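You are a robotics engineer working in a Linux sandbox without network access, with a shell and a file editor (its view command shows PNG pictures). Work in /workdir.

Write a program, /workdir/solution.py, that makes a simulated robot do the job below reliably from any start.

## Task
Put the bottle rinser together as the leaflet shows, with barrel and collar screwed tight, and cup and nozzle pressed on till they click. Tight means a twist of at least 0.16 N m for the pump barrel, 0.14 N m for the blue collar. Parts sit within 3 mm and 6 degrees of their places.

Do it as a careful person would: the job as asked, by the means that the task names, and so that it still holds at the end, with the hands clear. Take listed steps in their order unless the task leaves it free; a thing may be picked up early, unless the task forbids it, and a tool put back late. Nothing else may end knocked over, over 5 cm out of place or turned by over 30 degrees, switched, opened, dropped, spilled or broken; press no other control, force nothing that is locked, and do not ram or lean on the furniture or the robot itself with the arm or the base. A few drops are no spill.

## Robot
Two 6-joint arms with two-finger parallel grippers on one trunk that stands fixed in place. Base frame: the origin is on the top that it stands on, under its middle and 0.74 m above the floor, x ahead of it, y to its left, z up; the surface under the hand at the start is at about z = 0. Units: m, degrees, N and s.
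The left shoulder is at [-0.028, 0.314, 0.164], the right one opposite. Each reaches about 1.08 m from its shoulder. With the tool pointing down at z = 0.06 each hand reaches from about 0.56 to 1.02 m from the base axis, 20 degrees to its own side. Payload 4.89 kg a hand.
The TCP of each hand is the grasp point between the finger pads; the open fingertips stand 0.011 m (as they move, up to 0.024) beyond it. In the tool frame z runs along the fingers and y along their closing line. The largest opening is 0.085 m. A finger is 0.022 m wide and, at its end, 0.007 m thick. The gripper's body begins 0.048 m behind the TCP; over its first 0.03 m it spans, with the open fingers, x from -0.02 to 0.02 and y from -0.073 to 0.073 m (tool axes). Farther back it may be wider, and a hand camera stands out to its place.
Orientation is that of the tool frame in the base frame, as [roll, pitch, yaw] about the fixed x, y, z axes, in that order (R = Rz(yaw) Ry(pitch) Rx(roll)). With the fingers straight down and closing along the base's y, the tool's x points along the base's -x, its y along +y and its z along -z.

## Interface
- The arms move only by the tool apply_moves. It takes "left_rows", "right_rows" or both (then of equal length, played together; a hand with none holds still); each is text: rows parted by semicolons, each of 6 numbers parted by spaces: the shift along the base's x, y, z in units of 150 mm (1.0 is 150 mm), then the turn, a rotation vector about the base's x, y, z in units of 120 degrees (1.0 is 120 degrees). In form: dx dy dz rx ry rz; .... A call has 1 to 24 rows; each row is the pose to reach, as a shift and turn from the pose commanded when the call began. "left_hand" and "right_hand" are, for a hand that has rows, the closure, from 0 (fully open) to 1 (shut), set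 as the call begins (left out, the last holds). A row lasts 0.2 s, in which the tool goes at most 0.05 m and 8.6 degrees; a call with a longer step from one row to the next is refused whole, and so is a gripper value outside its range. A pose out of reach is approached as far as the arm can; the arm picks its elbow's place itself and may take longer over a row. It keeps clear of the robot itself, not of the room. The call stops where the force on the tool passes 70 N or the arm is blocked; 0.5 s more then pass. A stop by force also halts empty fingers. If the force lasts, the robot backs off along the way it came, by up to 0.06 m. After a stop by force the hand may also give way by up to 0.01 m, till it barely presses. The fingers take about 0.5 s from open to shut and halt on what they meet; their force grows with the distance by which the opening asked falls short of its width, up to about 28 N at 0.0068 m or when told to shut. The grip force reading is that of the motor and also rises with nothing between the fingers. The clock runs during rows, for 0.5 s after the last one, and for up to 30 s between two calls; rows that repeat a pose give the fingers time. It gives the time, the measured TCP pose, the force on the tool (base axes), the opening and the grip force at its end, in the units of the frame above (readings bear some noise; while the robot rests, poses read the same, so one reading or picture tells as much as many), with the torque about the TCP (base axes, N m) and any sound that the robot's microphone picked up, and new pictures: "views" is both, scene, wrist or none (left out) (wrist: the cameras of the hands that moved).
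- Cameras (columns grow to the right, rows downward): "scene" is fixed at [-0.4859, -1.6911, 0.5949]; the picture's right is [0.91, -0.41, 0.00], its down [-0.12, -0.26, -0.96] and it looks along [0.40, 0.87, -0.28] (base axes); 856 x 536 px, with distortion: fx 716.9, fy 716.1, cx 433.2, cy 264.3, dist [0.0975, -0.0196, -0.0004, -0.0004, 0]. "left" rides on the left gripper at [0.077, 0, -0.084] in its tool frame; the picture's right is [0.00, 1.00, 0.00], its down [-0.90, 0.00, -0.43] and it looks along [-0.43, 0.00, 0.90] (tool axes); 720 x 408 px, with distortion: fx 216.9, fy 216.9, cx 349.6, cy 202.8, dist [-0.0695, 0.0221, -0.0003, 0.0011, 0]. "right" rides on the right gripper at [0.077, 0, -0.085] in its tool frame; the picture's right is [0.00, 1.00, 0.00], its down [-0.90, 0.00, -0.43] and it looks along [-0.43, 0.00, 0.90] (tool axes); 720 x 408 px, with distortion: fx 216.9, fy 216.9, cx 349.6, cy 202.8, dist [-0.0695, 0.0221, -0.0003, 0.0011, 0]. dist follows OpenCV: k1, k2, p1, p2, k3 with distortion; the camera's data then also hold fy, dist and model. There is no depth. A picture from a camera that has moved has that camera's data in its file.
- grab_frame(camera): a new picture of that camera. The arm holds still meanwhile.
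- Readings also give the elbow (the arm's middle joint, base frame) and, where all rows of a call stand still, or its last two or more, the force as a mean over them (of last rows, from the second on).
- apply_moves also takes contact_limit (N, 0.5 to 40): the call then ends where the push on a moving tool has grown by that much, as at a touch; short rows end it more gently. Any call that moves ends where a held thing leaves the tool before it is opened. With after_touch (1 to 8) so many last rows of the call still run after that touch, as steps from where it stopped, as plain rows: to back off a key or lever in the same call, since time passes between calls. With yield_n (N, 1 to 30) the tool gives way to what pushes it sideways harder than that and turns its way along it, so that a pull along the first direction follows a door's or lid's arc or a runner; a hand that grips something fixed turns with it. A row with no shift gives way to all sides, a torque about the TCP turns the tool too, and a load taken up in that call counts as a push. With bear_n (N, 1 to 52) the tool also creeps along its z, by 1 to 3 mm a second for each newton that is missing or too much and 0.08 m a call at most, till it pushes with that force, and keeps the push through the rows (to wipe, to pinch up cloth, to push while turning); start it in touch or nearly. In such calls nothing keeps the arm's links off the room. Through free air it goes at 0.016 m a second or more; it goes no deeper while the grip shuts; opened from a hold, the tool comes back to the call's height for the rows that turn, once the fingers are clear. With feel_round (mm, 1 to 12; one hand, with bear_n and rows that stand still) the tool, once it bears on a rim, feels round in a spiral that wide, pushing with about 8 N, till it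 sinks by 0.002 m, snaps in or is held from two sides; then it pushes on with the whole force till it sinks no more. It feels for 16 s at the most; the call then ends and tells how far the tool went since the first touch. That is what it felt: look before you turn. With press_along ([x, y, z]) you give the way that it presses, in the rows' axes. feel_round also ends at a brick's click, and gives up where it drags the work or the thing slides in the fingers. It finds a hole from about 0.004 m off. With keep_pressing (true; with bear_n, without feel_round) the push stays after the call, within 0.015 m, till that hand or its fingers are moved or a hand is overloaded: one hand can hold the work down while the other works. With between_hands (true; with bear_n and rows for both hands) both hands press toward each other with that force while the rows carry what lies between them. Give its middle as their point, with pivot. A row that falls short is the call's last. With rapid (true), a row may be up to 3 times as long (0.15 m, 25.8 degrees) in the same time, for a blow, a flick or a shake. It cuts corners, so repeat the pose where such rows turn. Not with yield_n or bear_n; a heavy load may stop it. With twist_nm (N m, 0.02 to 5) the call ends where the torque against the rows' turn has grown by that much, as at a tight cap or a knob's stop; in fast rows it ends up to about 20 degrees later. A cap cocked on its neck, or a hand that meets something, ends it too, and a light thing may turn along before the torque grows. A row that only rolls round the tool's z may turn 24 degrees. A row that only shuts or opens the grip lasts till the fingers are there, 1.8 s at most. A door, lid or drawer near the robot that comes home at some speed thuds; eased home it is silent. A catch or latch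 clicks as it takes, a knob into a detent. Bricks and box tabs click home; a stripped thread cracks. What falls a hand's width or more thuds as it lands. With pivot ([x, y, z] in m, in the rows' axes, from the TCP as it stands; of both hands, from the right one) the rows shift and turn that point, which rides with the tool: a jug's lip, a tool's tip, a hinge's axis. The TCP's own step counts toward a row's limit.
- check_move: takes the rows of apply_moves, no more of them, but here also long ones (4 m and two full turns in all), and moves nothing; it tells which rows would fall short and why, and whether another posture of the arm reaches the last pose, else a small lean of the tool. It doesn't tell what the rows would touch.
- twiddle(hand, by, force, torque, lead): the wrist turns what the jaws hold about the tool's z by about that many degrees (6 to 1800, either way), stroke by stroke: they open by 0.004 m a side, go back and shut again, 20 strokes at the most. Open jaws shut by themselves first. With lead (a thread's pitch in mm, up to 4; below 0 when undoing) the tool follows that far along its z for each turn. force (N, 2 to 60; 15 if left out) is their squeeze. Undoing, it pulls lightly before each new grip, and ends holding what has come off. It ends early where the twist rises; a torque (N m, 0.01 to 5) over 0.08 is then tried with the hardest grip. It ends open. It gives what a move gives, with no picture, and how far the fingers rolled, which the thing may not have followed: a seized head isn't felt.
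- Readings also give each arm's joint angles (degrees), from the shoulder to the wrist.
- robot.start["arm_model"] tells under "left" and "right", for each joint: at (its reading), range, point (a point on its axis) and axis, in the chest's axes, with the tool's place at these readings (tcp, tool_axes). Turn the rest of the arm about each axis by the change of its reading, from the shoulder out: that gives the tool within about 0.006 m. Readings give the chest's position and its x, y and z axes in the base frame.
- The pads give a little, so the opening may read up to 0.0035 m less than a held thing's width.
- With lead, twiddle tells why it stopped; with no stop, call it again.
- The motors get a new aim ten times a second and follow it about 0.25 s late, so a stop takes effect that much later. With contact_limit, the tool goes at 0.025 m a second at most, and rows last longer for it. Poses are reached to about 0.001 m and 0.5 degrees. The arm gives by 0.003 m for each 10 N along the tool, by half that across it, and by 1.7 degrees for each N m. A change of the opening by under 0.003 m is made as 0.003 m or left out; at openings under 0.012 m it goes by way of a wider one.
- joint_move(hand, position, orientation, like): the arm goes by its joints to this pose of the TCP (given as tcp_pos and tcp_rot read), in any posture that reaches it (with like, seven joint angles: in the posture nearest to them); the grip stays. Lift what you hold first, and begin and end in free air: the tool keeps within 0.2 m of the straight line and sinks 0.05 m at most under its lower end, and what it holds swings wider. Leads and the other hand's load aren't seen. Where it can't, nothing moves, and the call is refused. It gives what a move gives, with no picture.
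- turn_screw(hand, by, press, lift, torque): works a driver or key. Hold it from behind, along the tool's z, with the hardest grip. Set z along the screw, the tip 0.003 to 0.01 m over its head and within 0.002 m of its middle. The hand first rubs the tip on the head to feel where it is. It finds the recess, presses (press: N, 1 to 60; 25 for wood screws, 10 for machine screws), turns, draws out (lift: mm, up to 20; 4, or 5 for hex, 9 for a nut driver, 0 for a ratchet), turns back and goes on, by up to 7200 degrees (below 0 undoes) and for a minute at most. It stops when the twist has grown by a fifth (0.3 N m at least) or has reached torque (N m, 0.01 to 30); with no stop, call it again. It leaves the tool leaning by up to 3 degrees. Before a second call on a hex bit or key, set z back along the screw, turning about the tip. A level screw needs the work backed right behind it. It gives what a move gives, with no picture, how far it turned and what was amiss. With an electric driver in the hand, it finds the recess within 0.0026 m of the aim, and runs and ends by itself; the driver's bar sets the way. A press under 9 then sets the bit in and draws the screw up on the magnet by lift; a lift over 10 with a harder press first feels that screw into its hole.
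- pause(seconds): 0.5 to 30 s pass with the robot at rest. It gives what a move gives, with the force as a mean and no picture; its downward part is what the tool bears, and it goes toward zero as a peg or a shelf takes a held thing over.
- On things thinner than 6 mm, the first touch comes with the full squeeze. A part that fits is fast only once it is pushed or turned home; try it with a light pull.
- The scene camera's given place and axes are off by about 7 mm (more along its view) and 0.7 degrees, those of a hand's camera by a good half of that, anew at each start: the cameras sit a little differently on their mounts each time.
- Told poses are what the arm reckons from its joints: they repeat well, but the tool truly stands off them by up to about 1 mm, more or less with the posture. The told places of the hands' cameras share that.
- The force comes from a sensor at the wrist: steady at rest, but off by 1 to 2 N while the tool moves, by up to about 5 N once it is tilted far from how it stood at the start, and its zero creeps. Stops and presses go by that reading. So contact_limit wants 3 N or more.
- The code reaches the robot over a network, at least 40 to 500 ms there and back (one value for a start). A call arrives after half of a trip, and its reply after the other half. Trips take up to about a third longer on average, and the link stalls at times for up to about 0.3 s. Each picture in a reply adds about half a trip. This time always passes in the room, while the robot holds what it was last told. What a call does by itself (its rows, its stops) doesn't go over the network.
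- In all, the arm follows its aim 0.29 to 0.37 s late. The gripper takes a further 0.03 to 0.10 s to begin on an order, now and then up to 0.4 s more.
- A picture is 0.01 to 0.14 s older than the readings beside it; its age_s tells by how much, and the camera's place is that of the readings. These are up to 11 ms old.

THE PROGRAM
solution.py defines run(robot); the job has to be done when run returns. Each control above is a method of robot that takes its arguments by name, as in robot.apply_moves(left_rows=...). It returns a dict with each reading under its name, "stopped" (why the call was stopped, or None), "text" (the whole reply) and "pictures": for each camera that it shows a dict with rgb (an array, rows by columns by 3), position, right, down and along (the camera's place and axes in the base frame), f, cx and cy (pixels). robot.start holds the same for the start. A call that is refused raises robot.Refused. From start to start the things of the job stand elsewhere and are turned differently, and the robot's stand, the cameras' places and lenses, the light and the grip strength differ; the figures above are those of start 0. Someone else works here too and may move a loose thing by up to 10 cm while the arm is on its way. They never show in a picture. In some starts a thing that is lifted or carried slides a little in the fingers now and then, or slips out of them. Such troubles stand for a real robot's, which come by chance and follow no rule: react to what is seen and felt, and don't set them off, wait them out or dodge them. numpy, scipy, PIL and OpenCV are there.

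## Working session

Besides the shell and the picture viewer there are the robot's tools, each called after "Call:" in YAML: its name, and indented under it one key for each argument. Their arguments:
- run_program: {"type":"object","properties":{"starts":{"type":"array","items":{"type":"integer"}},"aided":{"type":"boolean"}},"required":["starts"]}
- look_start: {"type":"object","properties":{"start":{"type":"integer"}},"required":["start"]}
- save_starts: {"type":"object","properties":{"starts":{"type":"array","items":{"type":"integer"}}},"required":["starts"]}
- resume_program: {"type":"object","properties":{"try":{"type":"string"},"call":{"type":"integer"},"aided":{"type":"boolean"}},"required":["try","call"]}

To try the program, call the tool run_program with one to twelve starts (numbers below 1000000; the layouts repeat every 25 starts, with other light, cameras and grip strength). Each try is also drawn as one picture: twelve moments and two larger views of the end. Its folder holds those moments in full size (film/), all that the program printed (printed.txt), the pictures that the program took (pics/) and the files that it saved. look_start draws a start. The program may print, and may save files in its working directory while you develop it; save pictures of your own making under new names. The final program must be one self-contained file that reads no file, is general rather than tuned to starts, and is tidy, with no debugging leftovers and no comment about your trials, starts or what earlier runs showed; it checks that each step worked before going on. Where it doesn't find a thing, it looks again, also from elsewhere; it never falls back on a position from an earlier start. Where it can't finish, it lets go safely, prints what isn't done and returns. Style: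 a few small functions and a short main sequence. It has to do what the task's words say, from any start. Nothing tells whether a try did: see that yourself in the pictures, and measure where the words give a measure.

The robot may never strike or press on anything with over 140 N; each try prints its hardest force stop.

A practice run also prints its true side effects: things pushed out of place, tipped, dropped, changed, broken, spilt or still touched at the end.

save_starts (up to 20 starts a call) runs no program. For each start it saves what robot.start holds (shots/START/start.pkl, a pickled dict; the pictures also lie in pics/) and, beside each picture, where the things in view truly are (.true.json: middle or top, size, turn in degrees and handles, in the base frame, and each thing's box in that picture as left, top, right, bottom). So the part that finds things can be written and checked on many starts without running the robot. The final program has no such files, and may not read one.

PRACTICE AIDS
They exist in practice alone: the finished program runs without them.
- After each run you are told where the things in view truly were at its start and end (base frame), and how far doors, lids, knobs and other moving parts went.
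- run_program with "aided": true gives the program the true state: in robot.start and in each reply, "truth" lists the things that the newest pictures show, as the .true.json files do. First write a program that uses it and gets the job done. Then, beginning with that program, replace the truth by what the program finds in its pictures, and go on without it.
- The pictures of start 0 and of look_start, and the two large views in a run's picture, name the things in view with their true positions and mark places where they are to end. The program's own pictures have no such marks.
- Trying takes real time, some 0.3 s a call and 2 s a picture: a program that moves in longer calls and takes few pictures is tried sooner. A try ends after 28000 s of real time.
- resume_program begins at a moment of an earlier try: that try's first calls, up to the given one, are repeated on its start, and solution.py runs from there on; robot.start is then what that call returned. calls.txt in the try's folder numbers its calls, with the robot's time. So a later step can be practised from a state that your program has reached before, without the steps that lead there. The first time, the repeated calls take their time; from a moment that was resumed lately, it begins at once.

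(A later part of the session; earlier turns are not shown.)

View /tmp/m0.png

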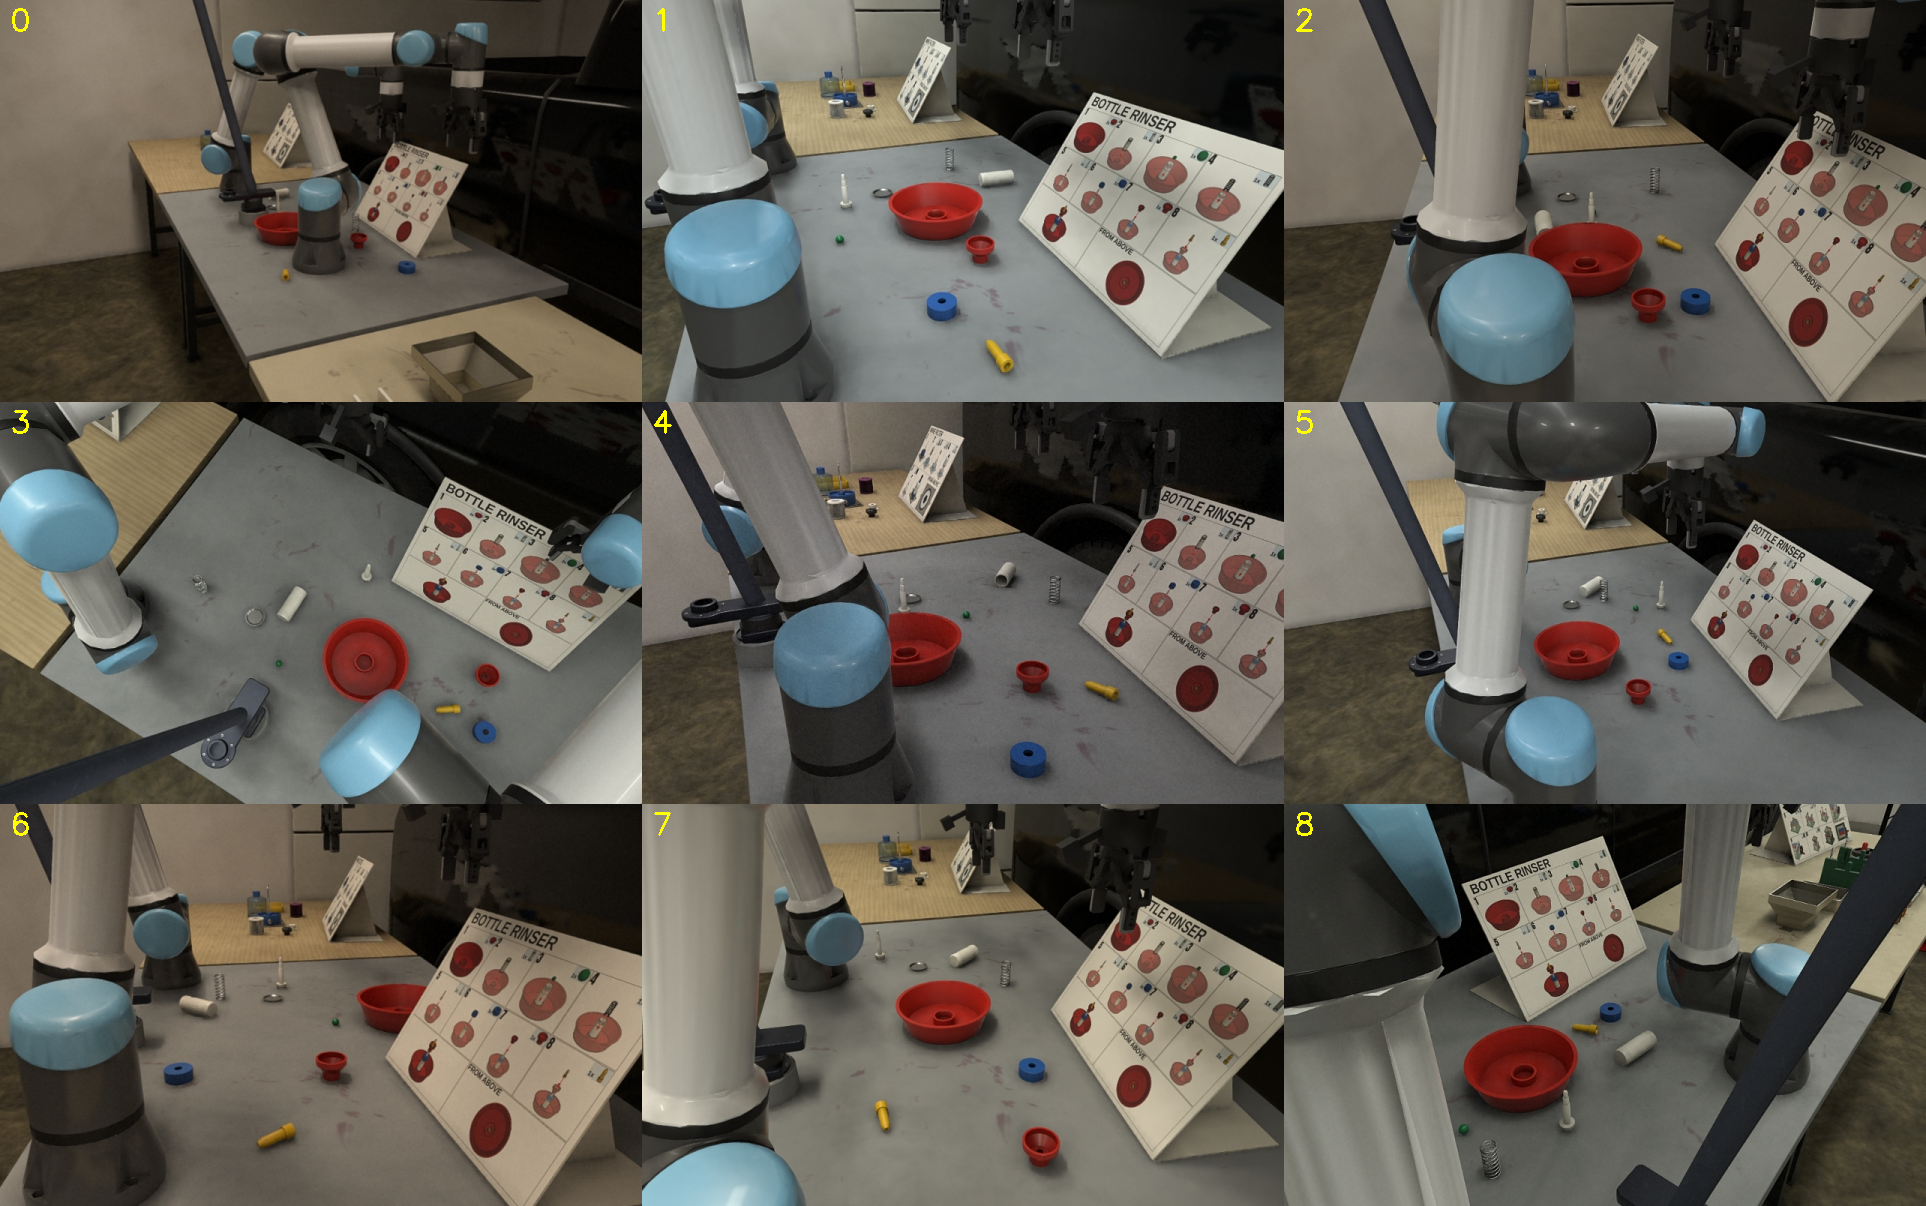

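View /tmp/m1.png

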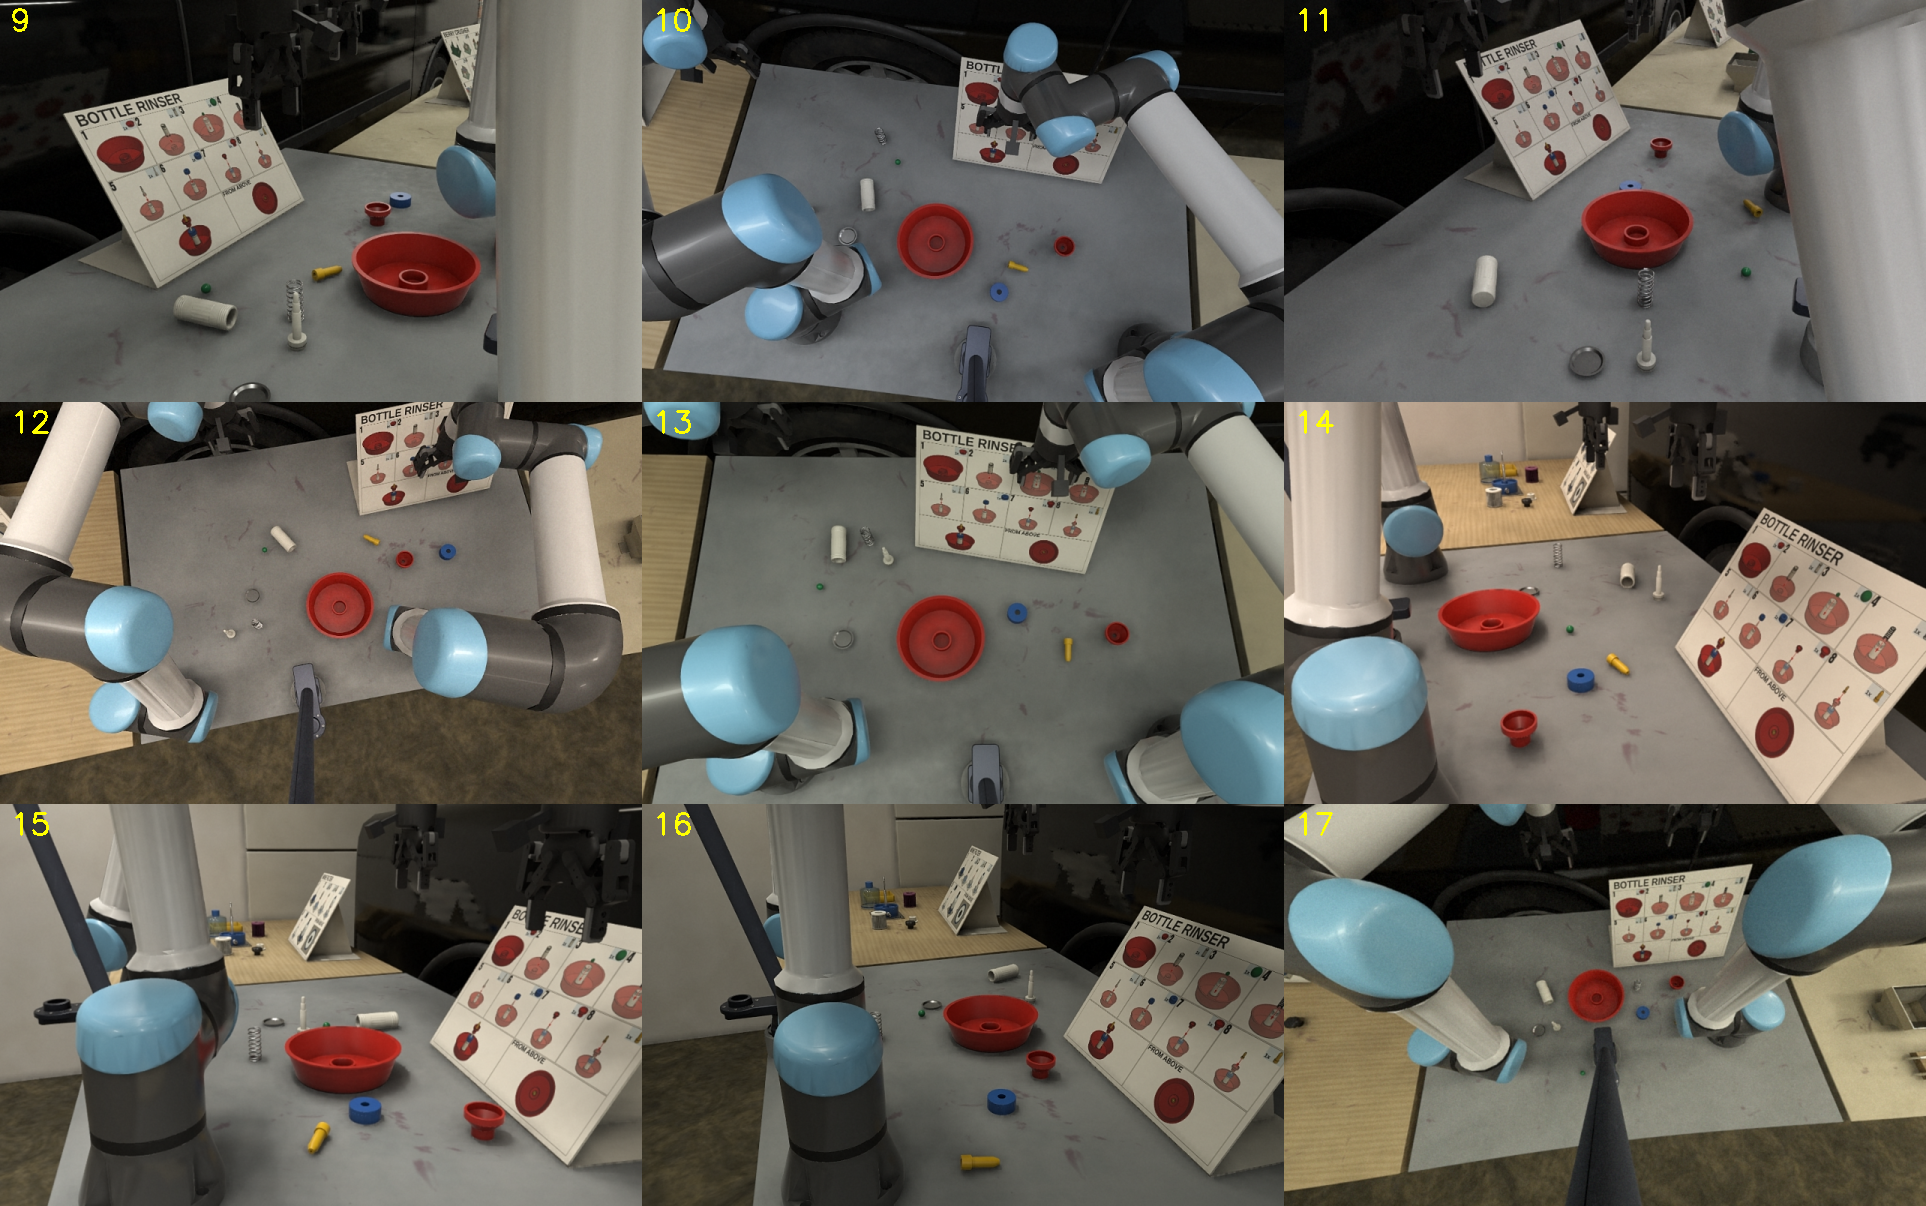

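View /tmp/m2.png

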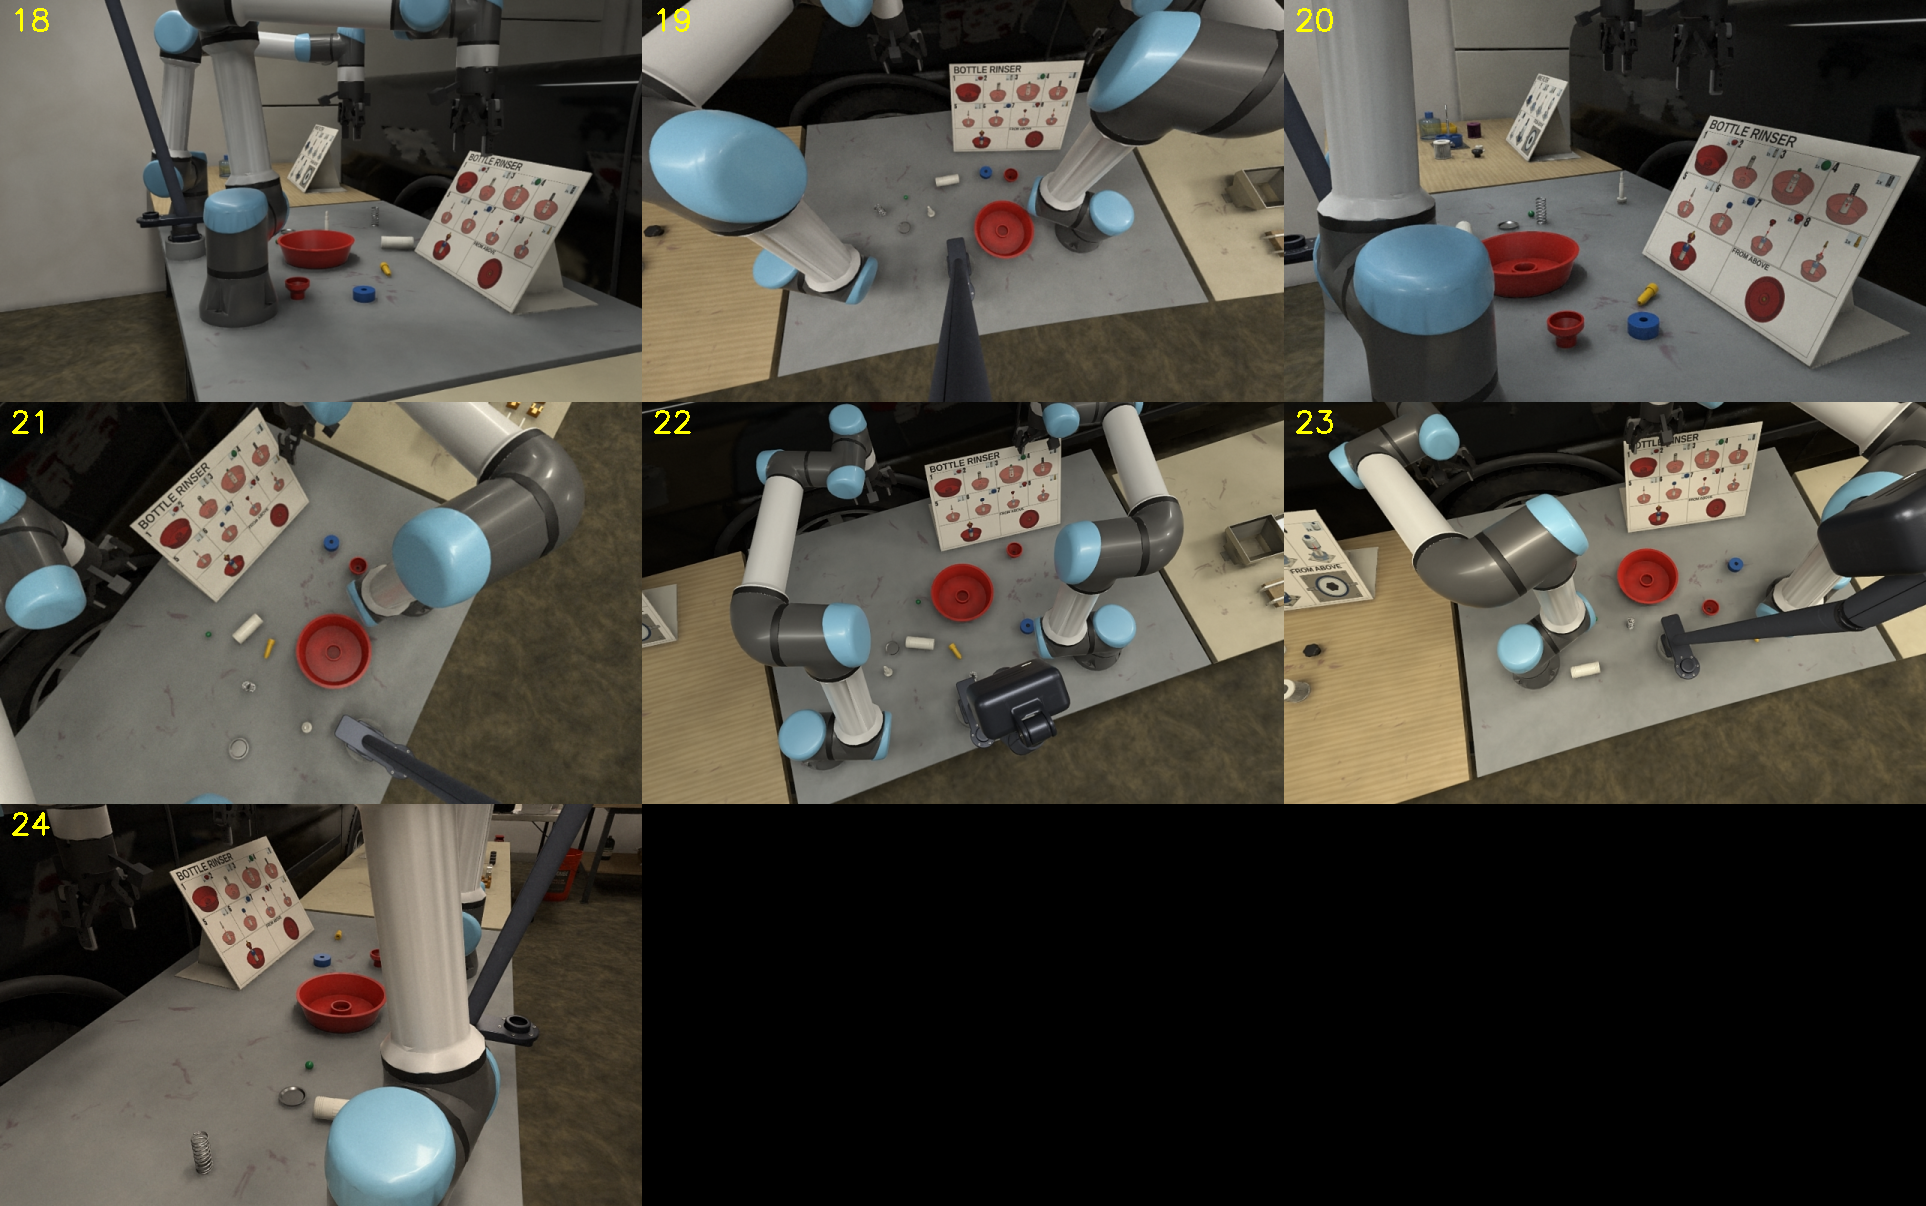

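```bash
cd /workdir; python3 -c "
import cv2,numpy as np
im=cv2.imread('shots/20/pics/000_scene.png')
src=np.float32([[1710-1284,116],[1918-1284,156],[1812-1284,364],[1644-1284,254]])*856/642
dst=np.float32([[0,0],[1500,0],[1500,1100],[0,1100]])
cv2.imwrite('/tmp/l.png',cv2.warpPerspective(im,cv2.getPerspectiveTransform(src,dst),(1500,1100),flags=cv2.INTER_CUBIC))
"
```

```text
(no output)
```

View /tmp/l.png

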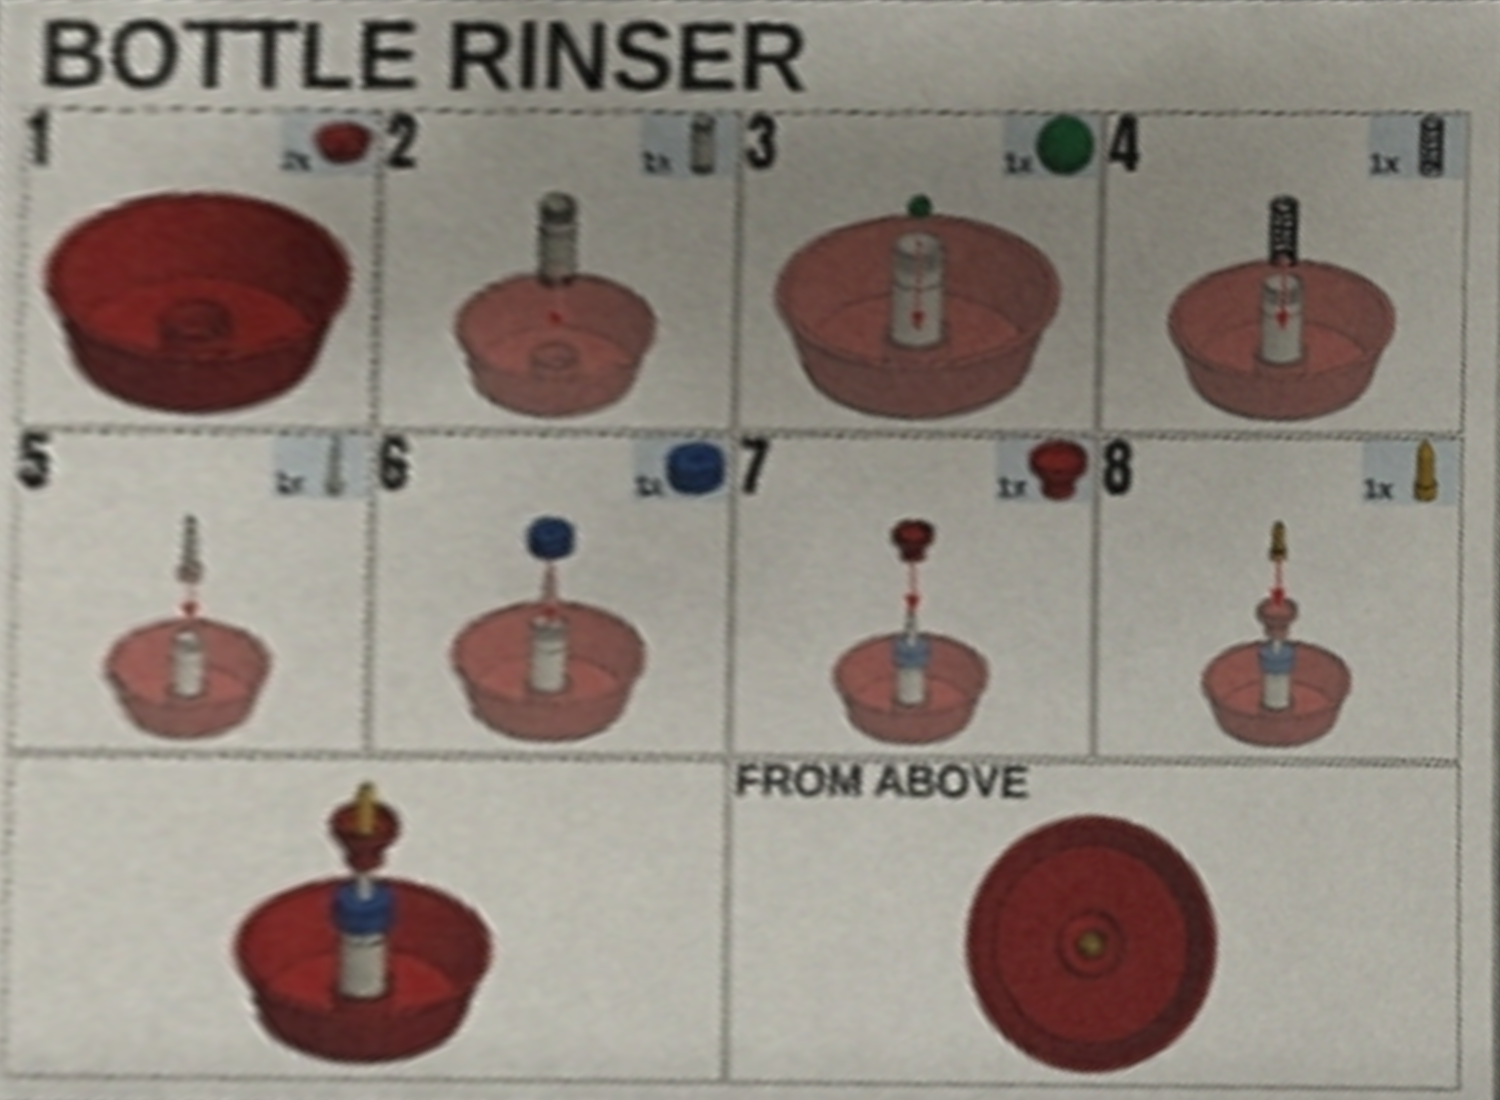

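Call:
look_start:
  start: 1

```text
t: 0.0
left_tcp_pos: [0.5276, 0.1918, 0.3431]
left_tcp_rot: [-180.0, 0.0, -180.0]
left_wrist_force: [0.0, 0.0, 0.0]
left_ft_torque: [0.0, 0.0, 0.0]
left_width: 0.0853
left_grip_force: 0.1
left_joint angles: [11.1, 1.5, 0.0, 89.1, 90.5, 90.0, 11.1]
left_elbow: [0.07, 0.4111, 0.5888]
right_tcp_pos: [0.5172, -0.2176, 0.3549]
right_tcp_rot: [-180.0, 0.0, -180.0]
right_wrist_force: [0.0, 0.0, 0.0]
right_ft_torque: [0.0, 0.0, 0.0]
right_width: 0.0853
right_grip_force: 0.0
right_joint angles: [8.3, -1.4, 0.0, 90.2, 88.8, 90.0, 8.3]
right_elbow: [0.0488, -0.415, 0.5889]
chest position: [-0.0, -0.0, 0.164]
chest axes: [[1.0, -0.0002, 0.0], [0.0002, 1.0, 0.0], [0.0, 0.0, 1.0]]
pictures: runs/003_start1/pics/000_scene.png, runs/003_start1/pics/000_right.png, runs/003_start1/pics/000_left.png
```

View /workdir/runs/003_start1/pics/000_scene.png

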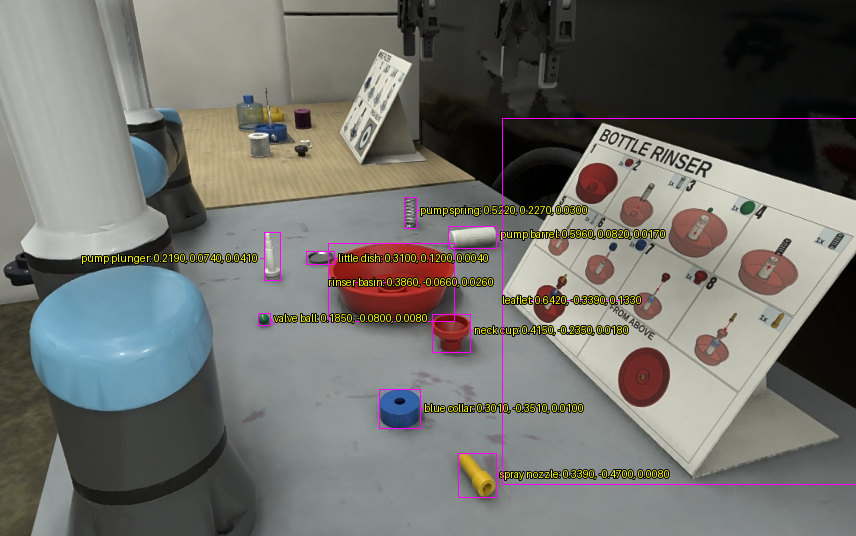

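```bash
cd /workdir; python3 -c "
import cv2,numpy as np,json
rows=[]
for name in ['rinser basin','pump barrel','pump plunger','pump spring','blue collar','neck cup','spray nozzle']:
    c=[]
    for s in range(25):
      for cam in ['scene','left','right']:
        t=json.load(open(f'shots/{s}/pics/000_{cam}.true.json'))
        im=None
        for th in t['things']:
            if th['name']==name and 'box' in th:
                b=th['box']; 
                if im is None: im=cv2.imread(f'shots/{s}/pics/000_{cam}.png')
                if b[0]<5 or b[1]<5 or b[2]>im.shape[1]-5 or b[3]>im.shape[0]-5: continue
                r=int(max(b[2]-b[0],b[3]-b[1])*0.6)+2
                cx,cy=(b[0]+b[2])/2,(b[1]+b[3])/2
                c.append((r,cv2.resize(cv2.getRectSubPix(im,(2*r,2*r),(cx,cy)),(260,260),interpolation=cv2.INTER_CUBIC)))
    c.sort(key=lambda x:-x[0])
    rows.append(np.hstack([x[1] for x in c[:7]]))
cv2.imwrite('/tmp/parts.png',np.vstack(rows))
"
```

```text
(no output)
```

View /tmp/parts.png

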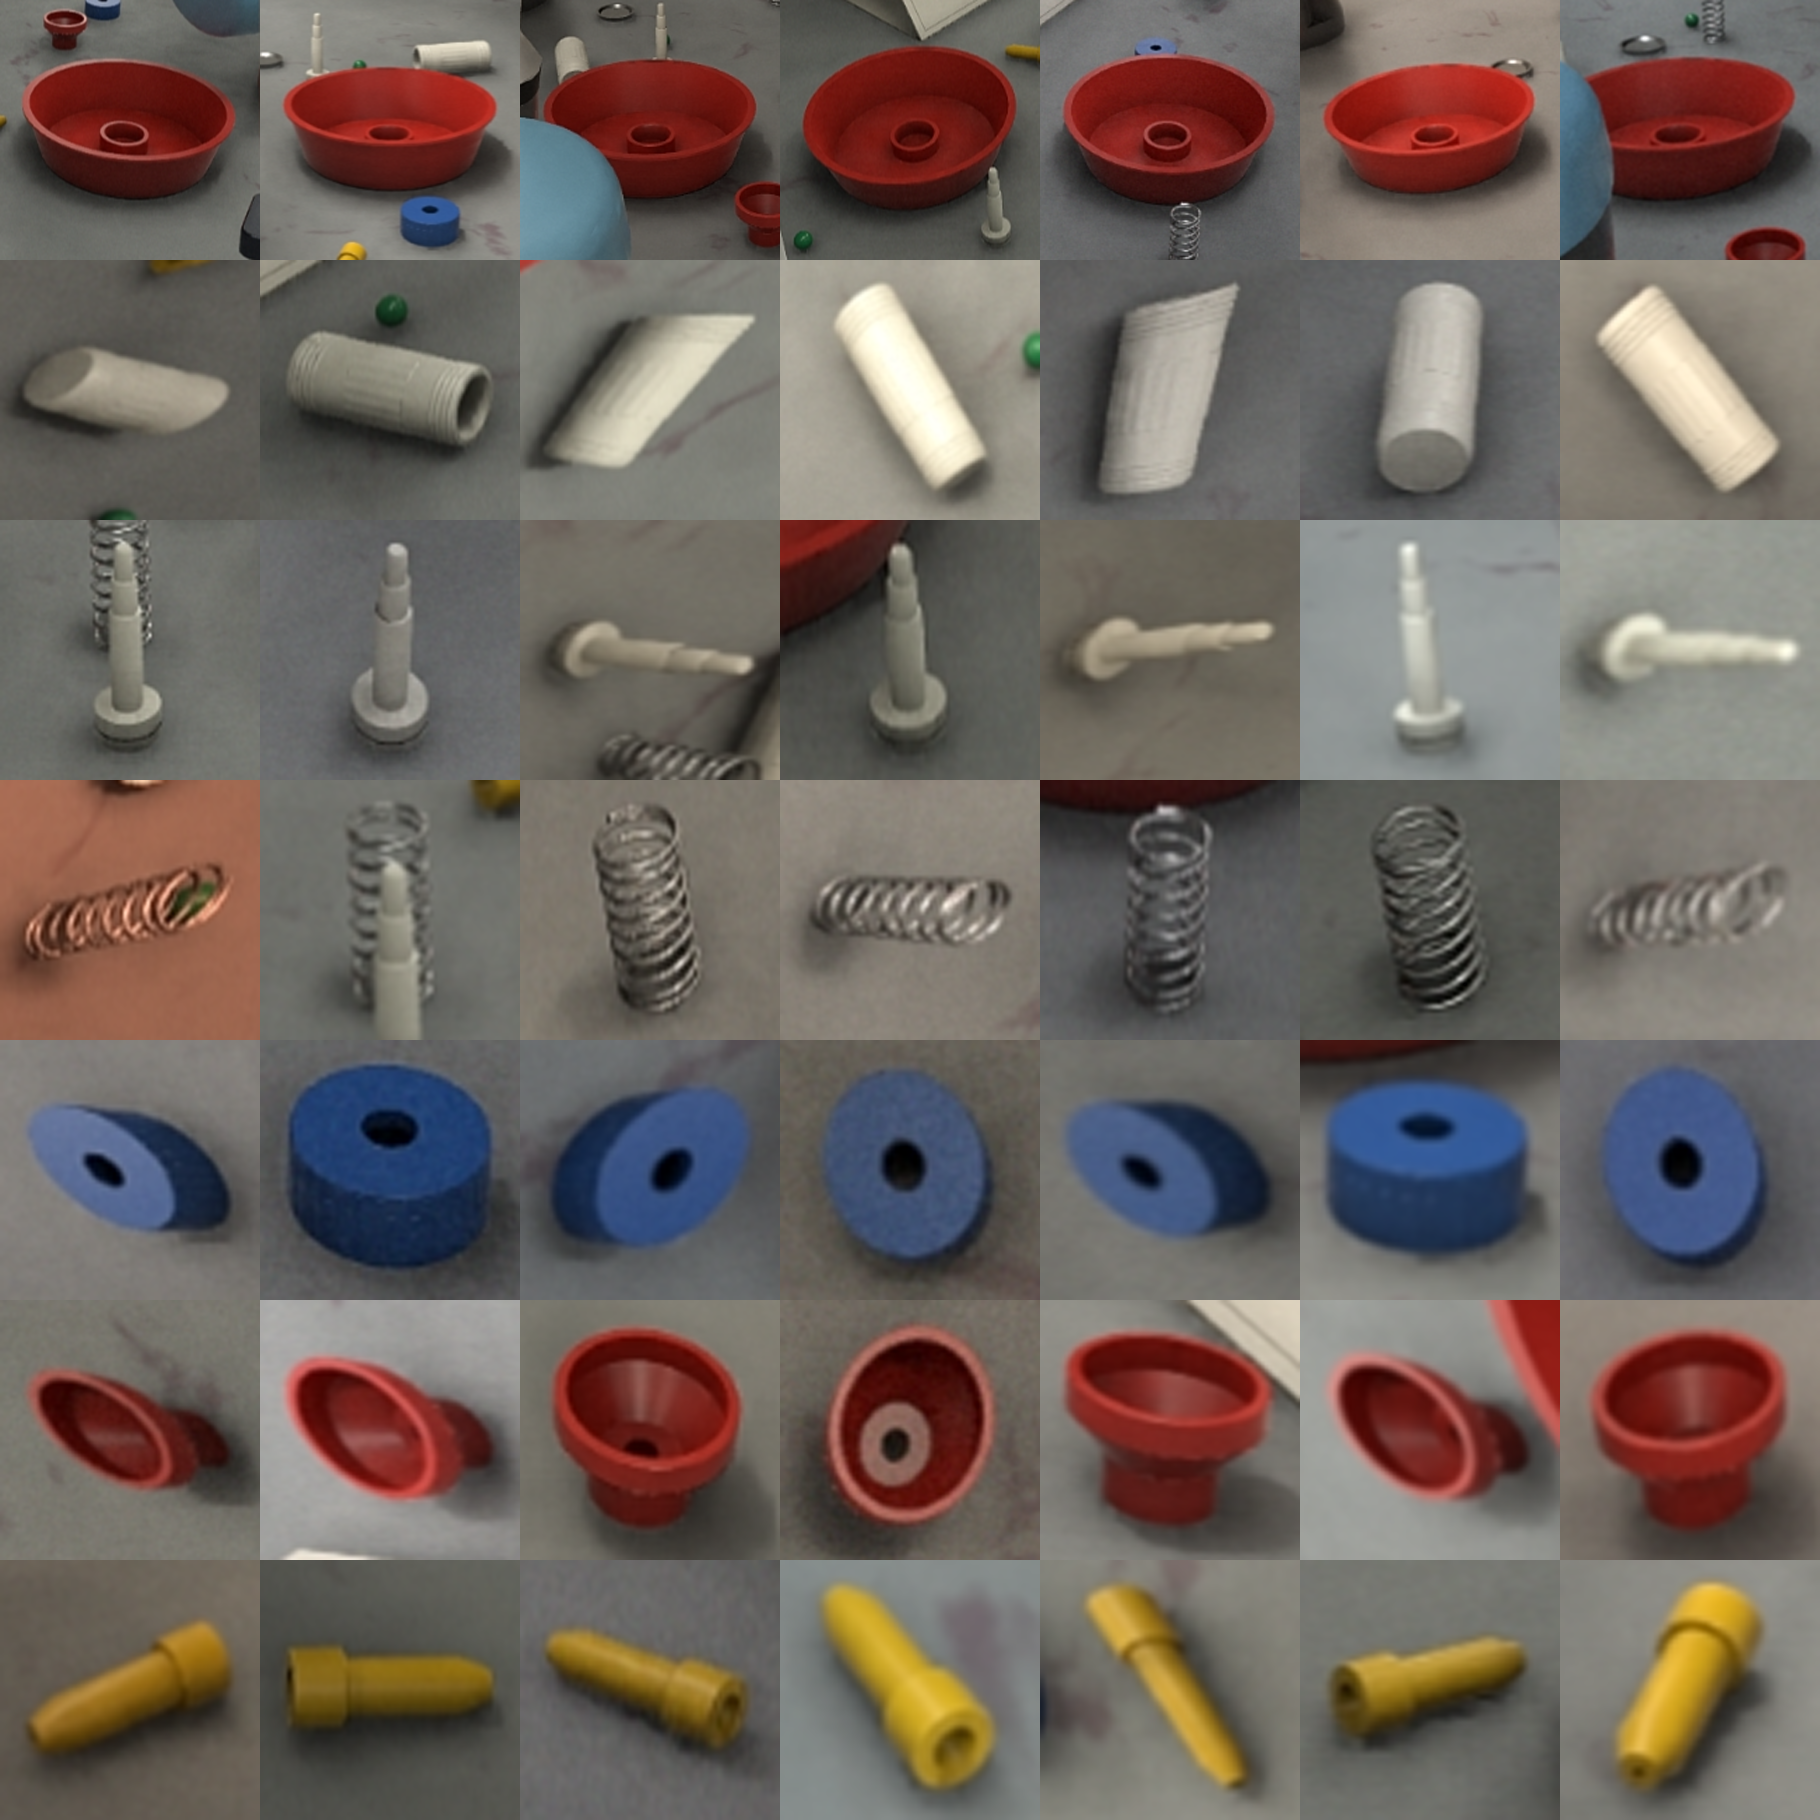

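```bash
cd /workdir; mkdir -p dev; cat > dev/layouts.py <<'E'
import json,cv2,numpy as np
def layout(s):
    d={}
    for cam in ['scene','left','right']:
        for th in json.load(open(f'/workdir/shots/{s}/pics/000_{cam}.true.json'))['things']:
            d.setdefault(th['name'],th)
    return d
if __name__=='__main__':
    tiles=[]
    for s in range(25):
        d=layout(s); im=np.full((290,390,3),255,np.uint8)
        P=lambda x,y:(int(195-y*280),int(230-x*280))
        for y in(.42,-.42): cv2.circle(im,P(.06,y),int(.076*280),(90,90,90),-1)
        cv2.circle(im,P(0,0),int(.05*280),(0,0,0),-1)
        col={'rinser basin':(0,0,220),'valve ball':(0,160,0),'pump spring':(120,120,120),'pump plunger':(200,0,200),'pump barrel':(200,200,0),'blue collar':(255,0,0),'neck cup':(0,0,150),'spray nozzle':(0,190,255),'little dish':(200,200,200)}
        print(s,[n for n in col if n not in d],[n for n in d if n not in col])
        for n,t in d.items():
            c=t['centre']
            if n=='leaflet':
                b=cv2.boxPoints(((c[0],c[1]),(t['size'][0],t['size'][1]),t['yaw']))
                cv2.polylines(im,[np.array([P(*p) for p in b])],True,(0,0,0))
            elif n in col:
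                if t['tilt']>45:
                    a=np.radians(t['yaw']);h=t['size'][2]/2
                    cv2.line(im,P(c[0]-h*np.cos(a),c[1]-h*np.sin(a)),P(c[0]+h*np.cos(a),c[1]+h*np.sin(a)),col[n],int(t['size'][0]*280))
                else: cv2.circle(im,P(*c[:2]),max(2,int(t['size'][0]*140)),col[n],-1)
        cv2.putText(im,str(s),(5,20),0,.7,(0,0,0),2); cv2.rectangle(im,(0,0),(389,289),(0,0,0))
        tiles.append(im)
    cv2.imwrite('/tmp/lay.png',np.vstack([np.hstack(tiles[i*5:i*5+5]) for i in range(5)]))
E
python3 dev/layouts.py
python3 -c "
import cv2,numpy as np
ims=[cv2.resize(cv2.imread(f'shots/{s}/pics/000_left.png'),(384,218),interpolation=cv2.INTER_AREA) for s in range(25)]
cv2.imwrite('/tmp/w.png',np.vstack([np.hstack(ims[i*5:i*5+5]) for i in range(5)]))
import pickle
for s in range(25):
    d=pickle.load(open(f'shots/{s}/start.pkl','rb'))
    p=d['pictures']['left'];q=d['pictures']['right']
    print(s,p['rgb'].shape,p['f'],p['fy'],p['cx'],p['cy'],p['dist'],q['f'],np.round(p['position']-d['left_tcp_pos'],4),np.round(p['along'],3),d['pictures']['scene']['rgb'].shape,d['pictures']['scene']['f'],d['pictures']['scene']['model'])
"
```

```text
0 ['valve ball', 'little dish'] ['leaflet']
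1 [] ['leaflet']
2 ['valve ball', 'little dish'] ['leaflet']
3 ['little dish'] ['leaflet']
4 [] ['leaflet']
5 [] ['leaflet']
6 [] ['leaflet']
7 [] ['leaflet']
8 ['little dish'] ['hopper']
9 [] ['leaflet']
10 ['little dish'] ['leaflet']
11 [] ['leaflet']
12 [] ['leaflet']
13 [] ['leaflet']
14 [] ['leaflet']
15 [] ['leaflet']
16 [] ['leaflet']
17 ['spray nozzle', 'little dish'] ['leaflet']
18 ['valve ball'] ['leaflet']
19 ['spray nozzle', 'little dish'] ['leaflet']
20 [] ['leaflet']
21 ['little dish'] ['leaflet']
22 ['little dish'] ['leaflet']
23 ['valve ball', 'little dish'] ['leaflet']
24 ['pump plunger'] ['leaflet']
0 (408, 720, 3) 216.9 216.9 349.6 202.8 [-0.0695  0.0221 -0.0003  0.0011  0.    ] 216.9 [-0.0752 -0.0002  0.0847] [ 0.43  -0.001 -0.903] (536, 856, 3) 716.9 radial
1 (408, 720, 3) 216.9 216.9 349.6 202.8 [-0.0695  0.0221 -0.0003  0.0011  0.    ] 216.9 [-0.078   0.0001  0.0848] [ 0.43   0.001 -0.903] (536, 856, 3) 604.1 radial
2 (408, 720, 3) 216.9 216.9 349.6 202.8 [-0.0695  0.0221 -0.0003  0.0011  0.    ] 216.9 [-0.0755 -0.0002  0.0849] [ 0.43   0.001 -0.903] (536, 856, 3) 716.9 radial
3 (408, 720, 3) 216.9 216.9 349.6 202.8 [-0.0695  0.0221 -0.0003  0.0011  0.    ] 216.9 [-0.0758 -0.0009  0.0851] [ 0.43   0.001 -0.903] (536, 856, 3) 611.9 radial
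4 (408, 720, 3) 216.9 216.9 349.6 202.8 [-0.0695  0.0221 -0.0003  0.0011  0.    ] 216.9 [-0.0754 -0.0014  0.0851] [ 0.43  -0.001 -0.903] (536, 856, 3) 711.5 radial
5 (408, 720, 3) 216.9 216.9 349.6 202.8 [-0.0695  0.0221 -0.0003  0.0011  0.    ] 216.9 [-0.0754 -0.0006  0.0848] [ 0.432 -0.001 -0.902] (536, 856, 3) 716.9 radial
6 (408, 720, 3) 216.9 216.9 349.6 202.8 [-0.0695  0.0221 -0.0003  0.0011  0.    ] 216.9 [-0.0764  0.0011  0.085 ] [ 0.431 -0.001 -0.902] (536, 856, 3) 716.0 radial
7 (408, 720, 3) 216.9 216.9 349.6 202.8 [-0.0695  0.0221 -0.0003  0.0011  0.    ] 216.9 [-0.0761 -0.0013  0.0849] [ 0.43   0.    -0.903] (536, 856, 3) 627.6 radial
8 (408, 720, 3) 216.9 216.9 349.6 202.8 [-0.0695  0.0221 -0.0003  0.0011  0.    ] 216.9 [-0.0755 -0.0007  0.0846] [ 0.431 -0.002 -0.902] (536, 856, 3) 675.2 radial
9 (408, 720, 3) 216.9 216.9 349.6 202.8 [-0.0695  0.0221 -0.0003  0.0011  0.    ] 216.9 [-0.0773  0.001   0.0848] [ 0.428  0.001 -0.904] (536, 856, 3) 716.9 radial
10 (408, 720, 3) 216.9 216.9 349.6 202.8 [-0.0695  0.0221 -0.0003  0.0011  0.    ] 216.9 [-0.076  -0.0011  0.0848] [ 0.43  -0.    -0.903] (536, 856, 3) 549.1 radial
11 (408, 720, 3) 216.9 216.9 349.6 202.8 [-0.0695  0.0221 -0.0003  0.0011  0.    ] 216.9 [-0.0758 -0.0009  0.0848] [ 0.431 -0.001 -0.902] (536, 856, 3) 641.5 radial
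12 (408, 720, 3) 216.9 216.9 349.6 202.8 [-0.0695  0.0221 -0.0003  0.0011  0.    ] 216.9 [-0.0752 -0.0007  0.0851] [ 0.431 -0.001 -0.902] (536, 856, 3) 480.0 radial
13 (408, 720, 3) 216.9 216.9 349.6 202.8 [-0.0695  0.0221 -0.0003  0.0011  0.    ] 216.9 [-0.078   0.0005  0.085 ] [ 0.428 -0.001 -0.904] (536, 856, 3) 621.5 radial
14 (408, 720, 3) 216.9 216.9 349.6 202.8 [-0.0695  0.0221 -0.0003  0.0011  0.    ] 216.9 [-0.0751  0.0004  0.0849] [ 0.43  -0.001 -0.903] (536, 856, 3) 715.0 radial
15 (408, 720, 3) 216.9 216.9 349.6 202.8 [-0.0695  0.0221 -0.0003  0.0011  0.    ] 216.9 [-0.0777  0.0011  0.0849] [ 0.43  -0.001 -0.903] (536, 856, 3) 716.9 radial
16 (408, 720, 3) 216.9 216.9 349.6 202.8 [-0.0695  0.0221 -0.0003  0.0011  0.    ] 216.9 [-0.0769 -0.0016  0.0849] [ 0.431 -0.    -0.902] (536, 856, 3) 671.9 radial
17 (408, 720, 3) 216.9 216.9 349.6 202.8 [-0.0695  0.0221 -0.0003  0.0011  0.    ] 216.9 [-0.0749  0.001   0.085 ] [ 0.43   0.001 -0.903] (536, 856, 3) 316.6 radial
18 (408, 720, 3) 216.9 216.9 349.6 202.8 [-0.0695  0.0221 -0.0003  0.0011  0.    ] 216.9 [-0.0762  0.001   0.0847] [ 0.432  0.    -0.902] (536, 856, 3) 716.9 radial
19 (408, 720, 3) 216.9 216.9 349.6 202.8 [-0.0695  0.0221 -0.0003  0.0011  0.    ] 216.9 [-0.0777  0.0012  0.0849] [ 0.43  -0.001 -0.903] (536, 856, 3) 326.0 radial
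20 (408, 720, 3) 216.9 216.9 349.6 202.8 [-0.0695  0.0221 -0.0003  0.0011  0.    ] 216.9 [-0.0765 -0.0014  0.0847] [ 0.43   0.    -0.903] (536, 856, 3) 716.9 radial
21 (408, 720, 3) 216.9 216.9 349.6 202.8 [-0.0695  0.0221 -0.0003  0.0011  0.    ] 216.9 [-0.0782 -0.0013  0.0849] [ 0.43  -0.    -0.903] (536, 856, 3) 482.9 radial
22 (408, 720, 3) 216.9 216.9 349.6 202.8 [-0.0695  0.0221 -0.0003  0.0011  0.    ] 216.9 [-0.0755  0.0009  0.0848] [ 0.43   0.    -0.903] (536, 856, 3) 620.0 radial
23 (408, 720, 3) 216.9 216.9 349.6 202.8 [-0.0695  0.0221 -0.0003  0.0011  0.    ] 216.9 [-0.0781 -0.0001  0.0849] [ 0.428 -0.001 -0.904] (536, 856, 3) 480.9 radial
24 (408, 720, 3) 216.9 216.9 349.6 202.8 [-0.0695  0.0221 -0.0003  0.0011  0.    ] 216.9 [-0.0783  0.001   0.085 ] [ 0.43  -0.001 -0.903] (536, 856, 3) 633.2 radial
```

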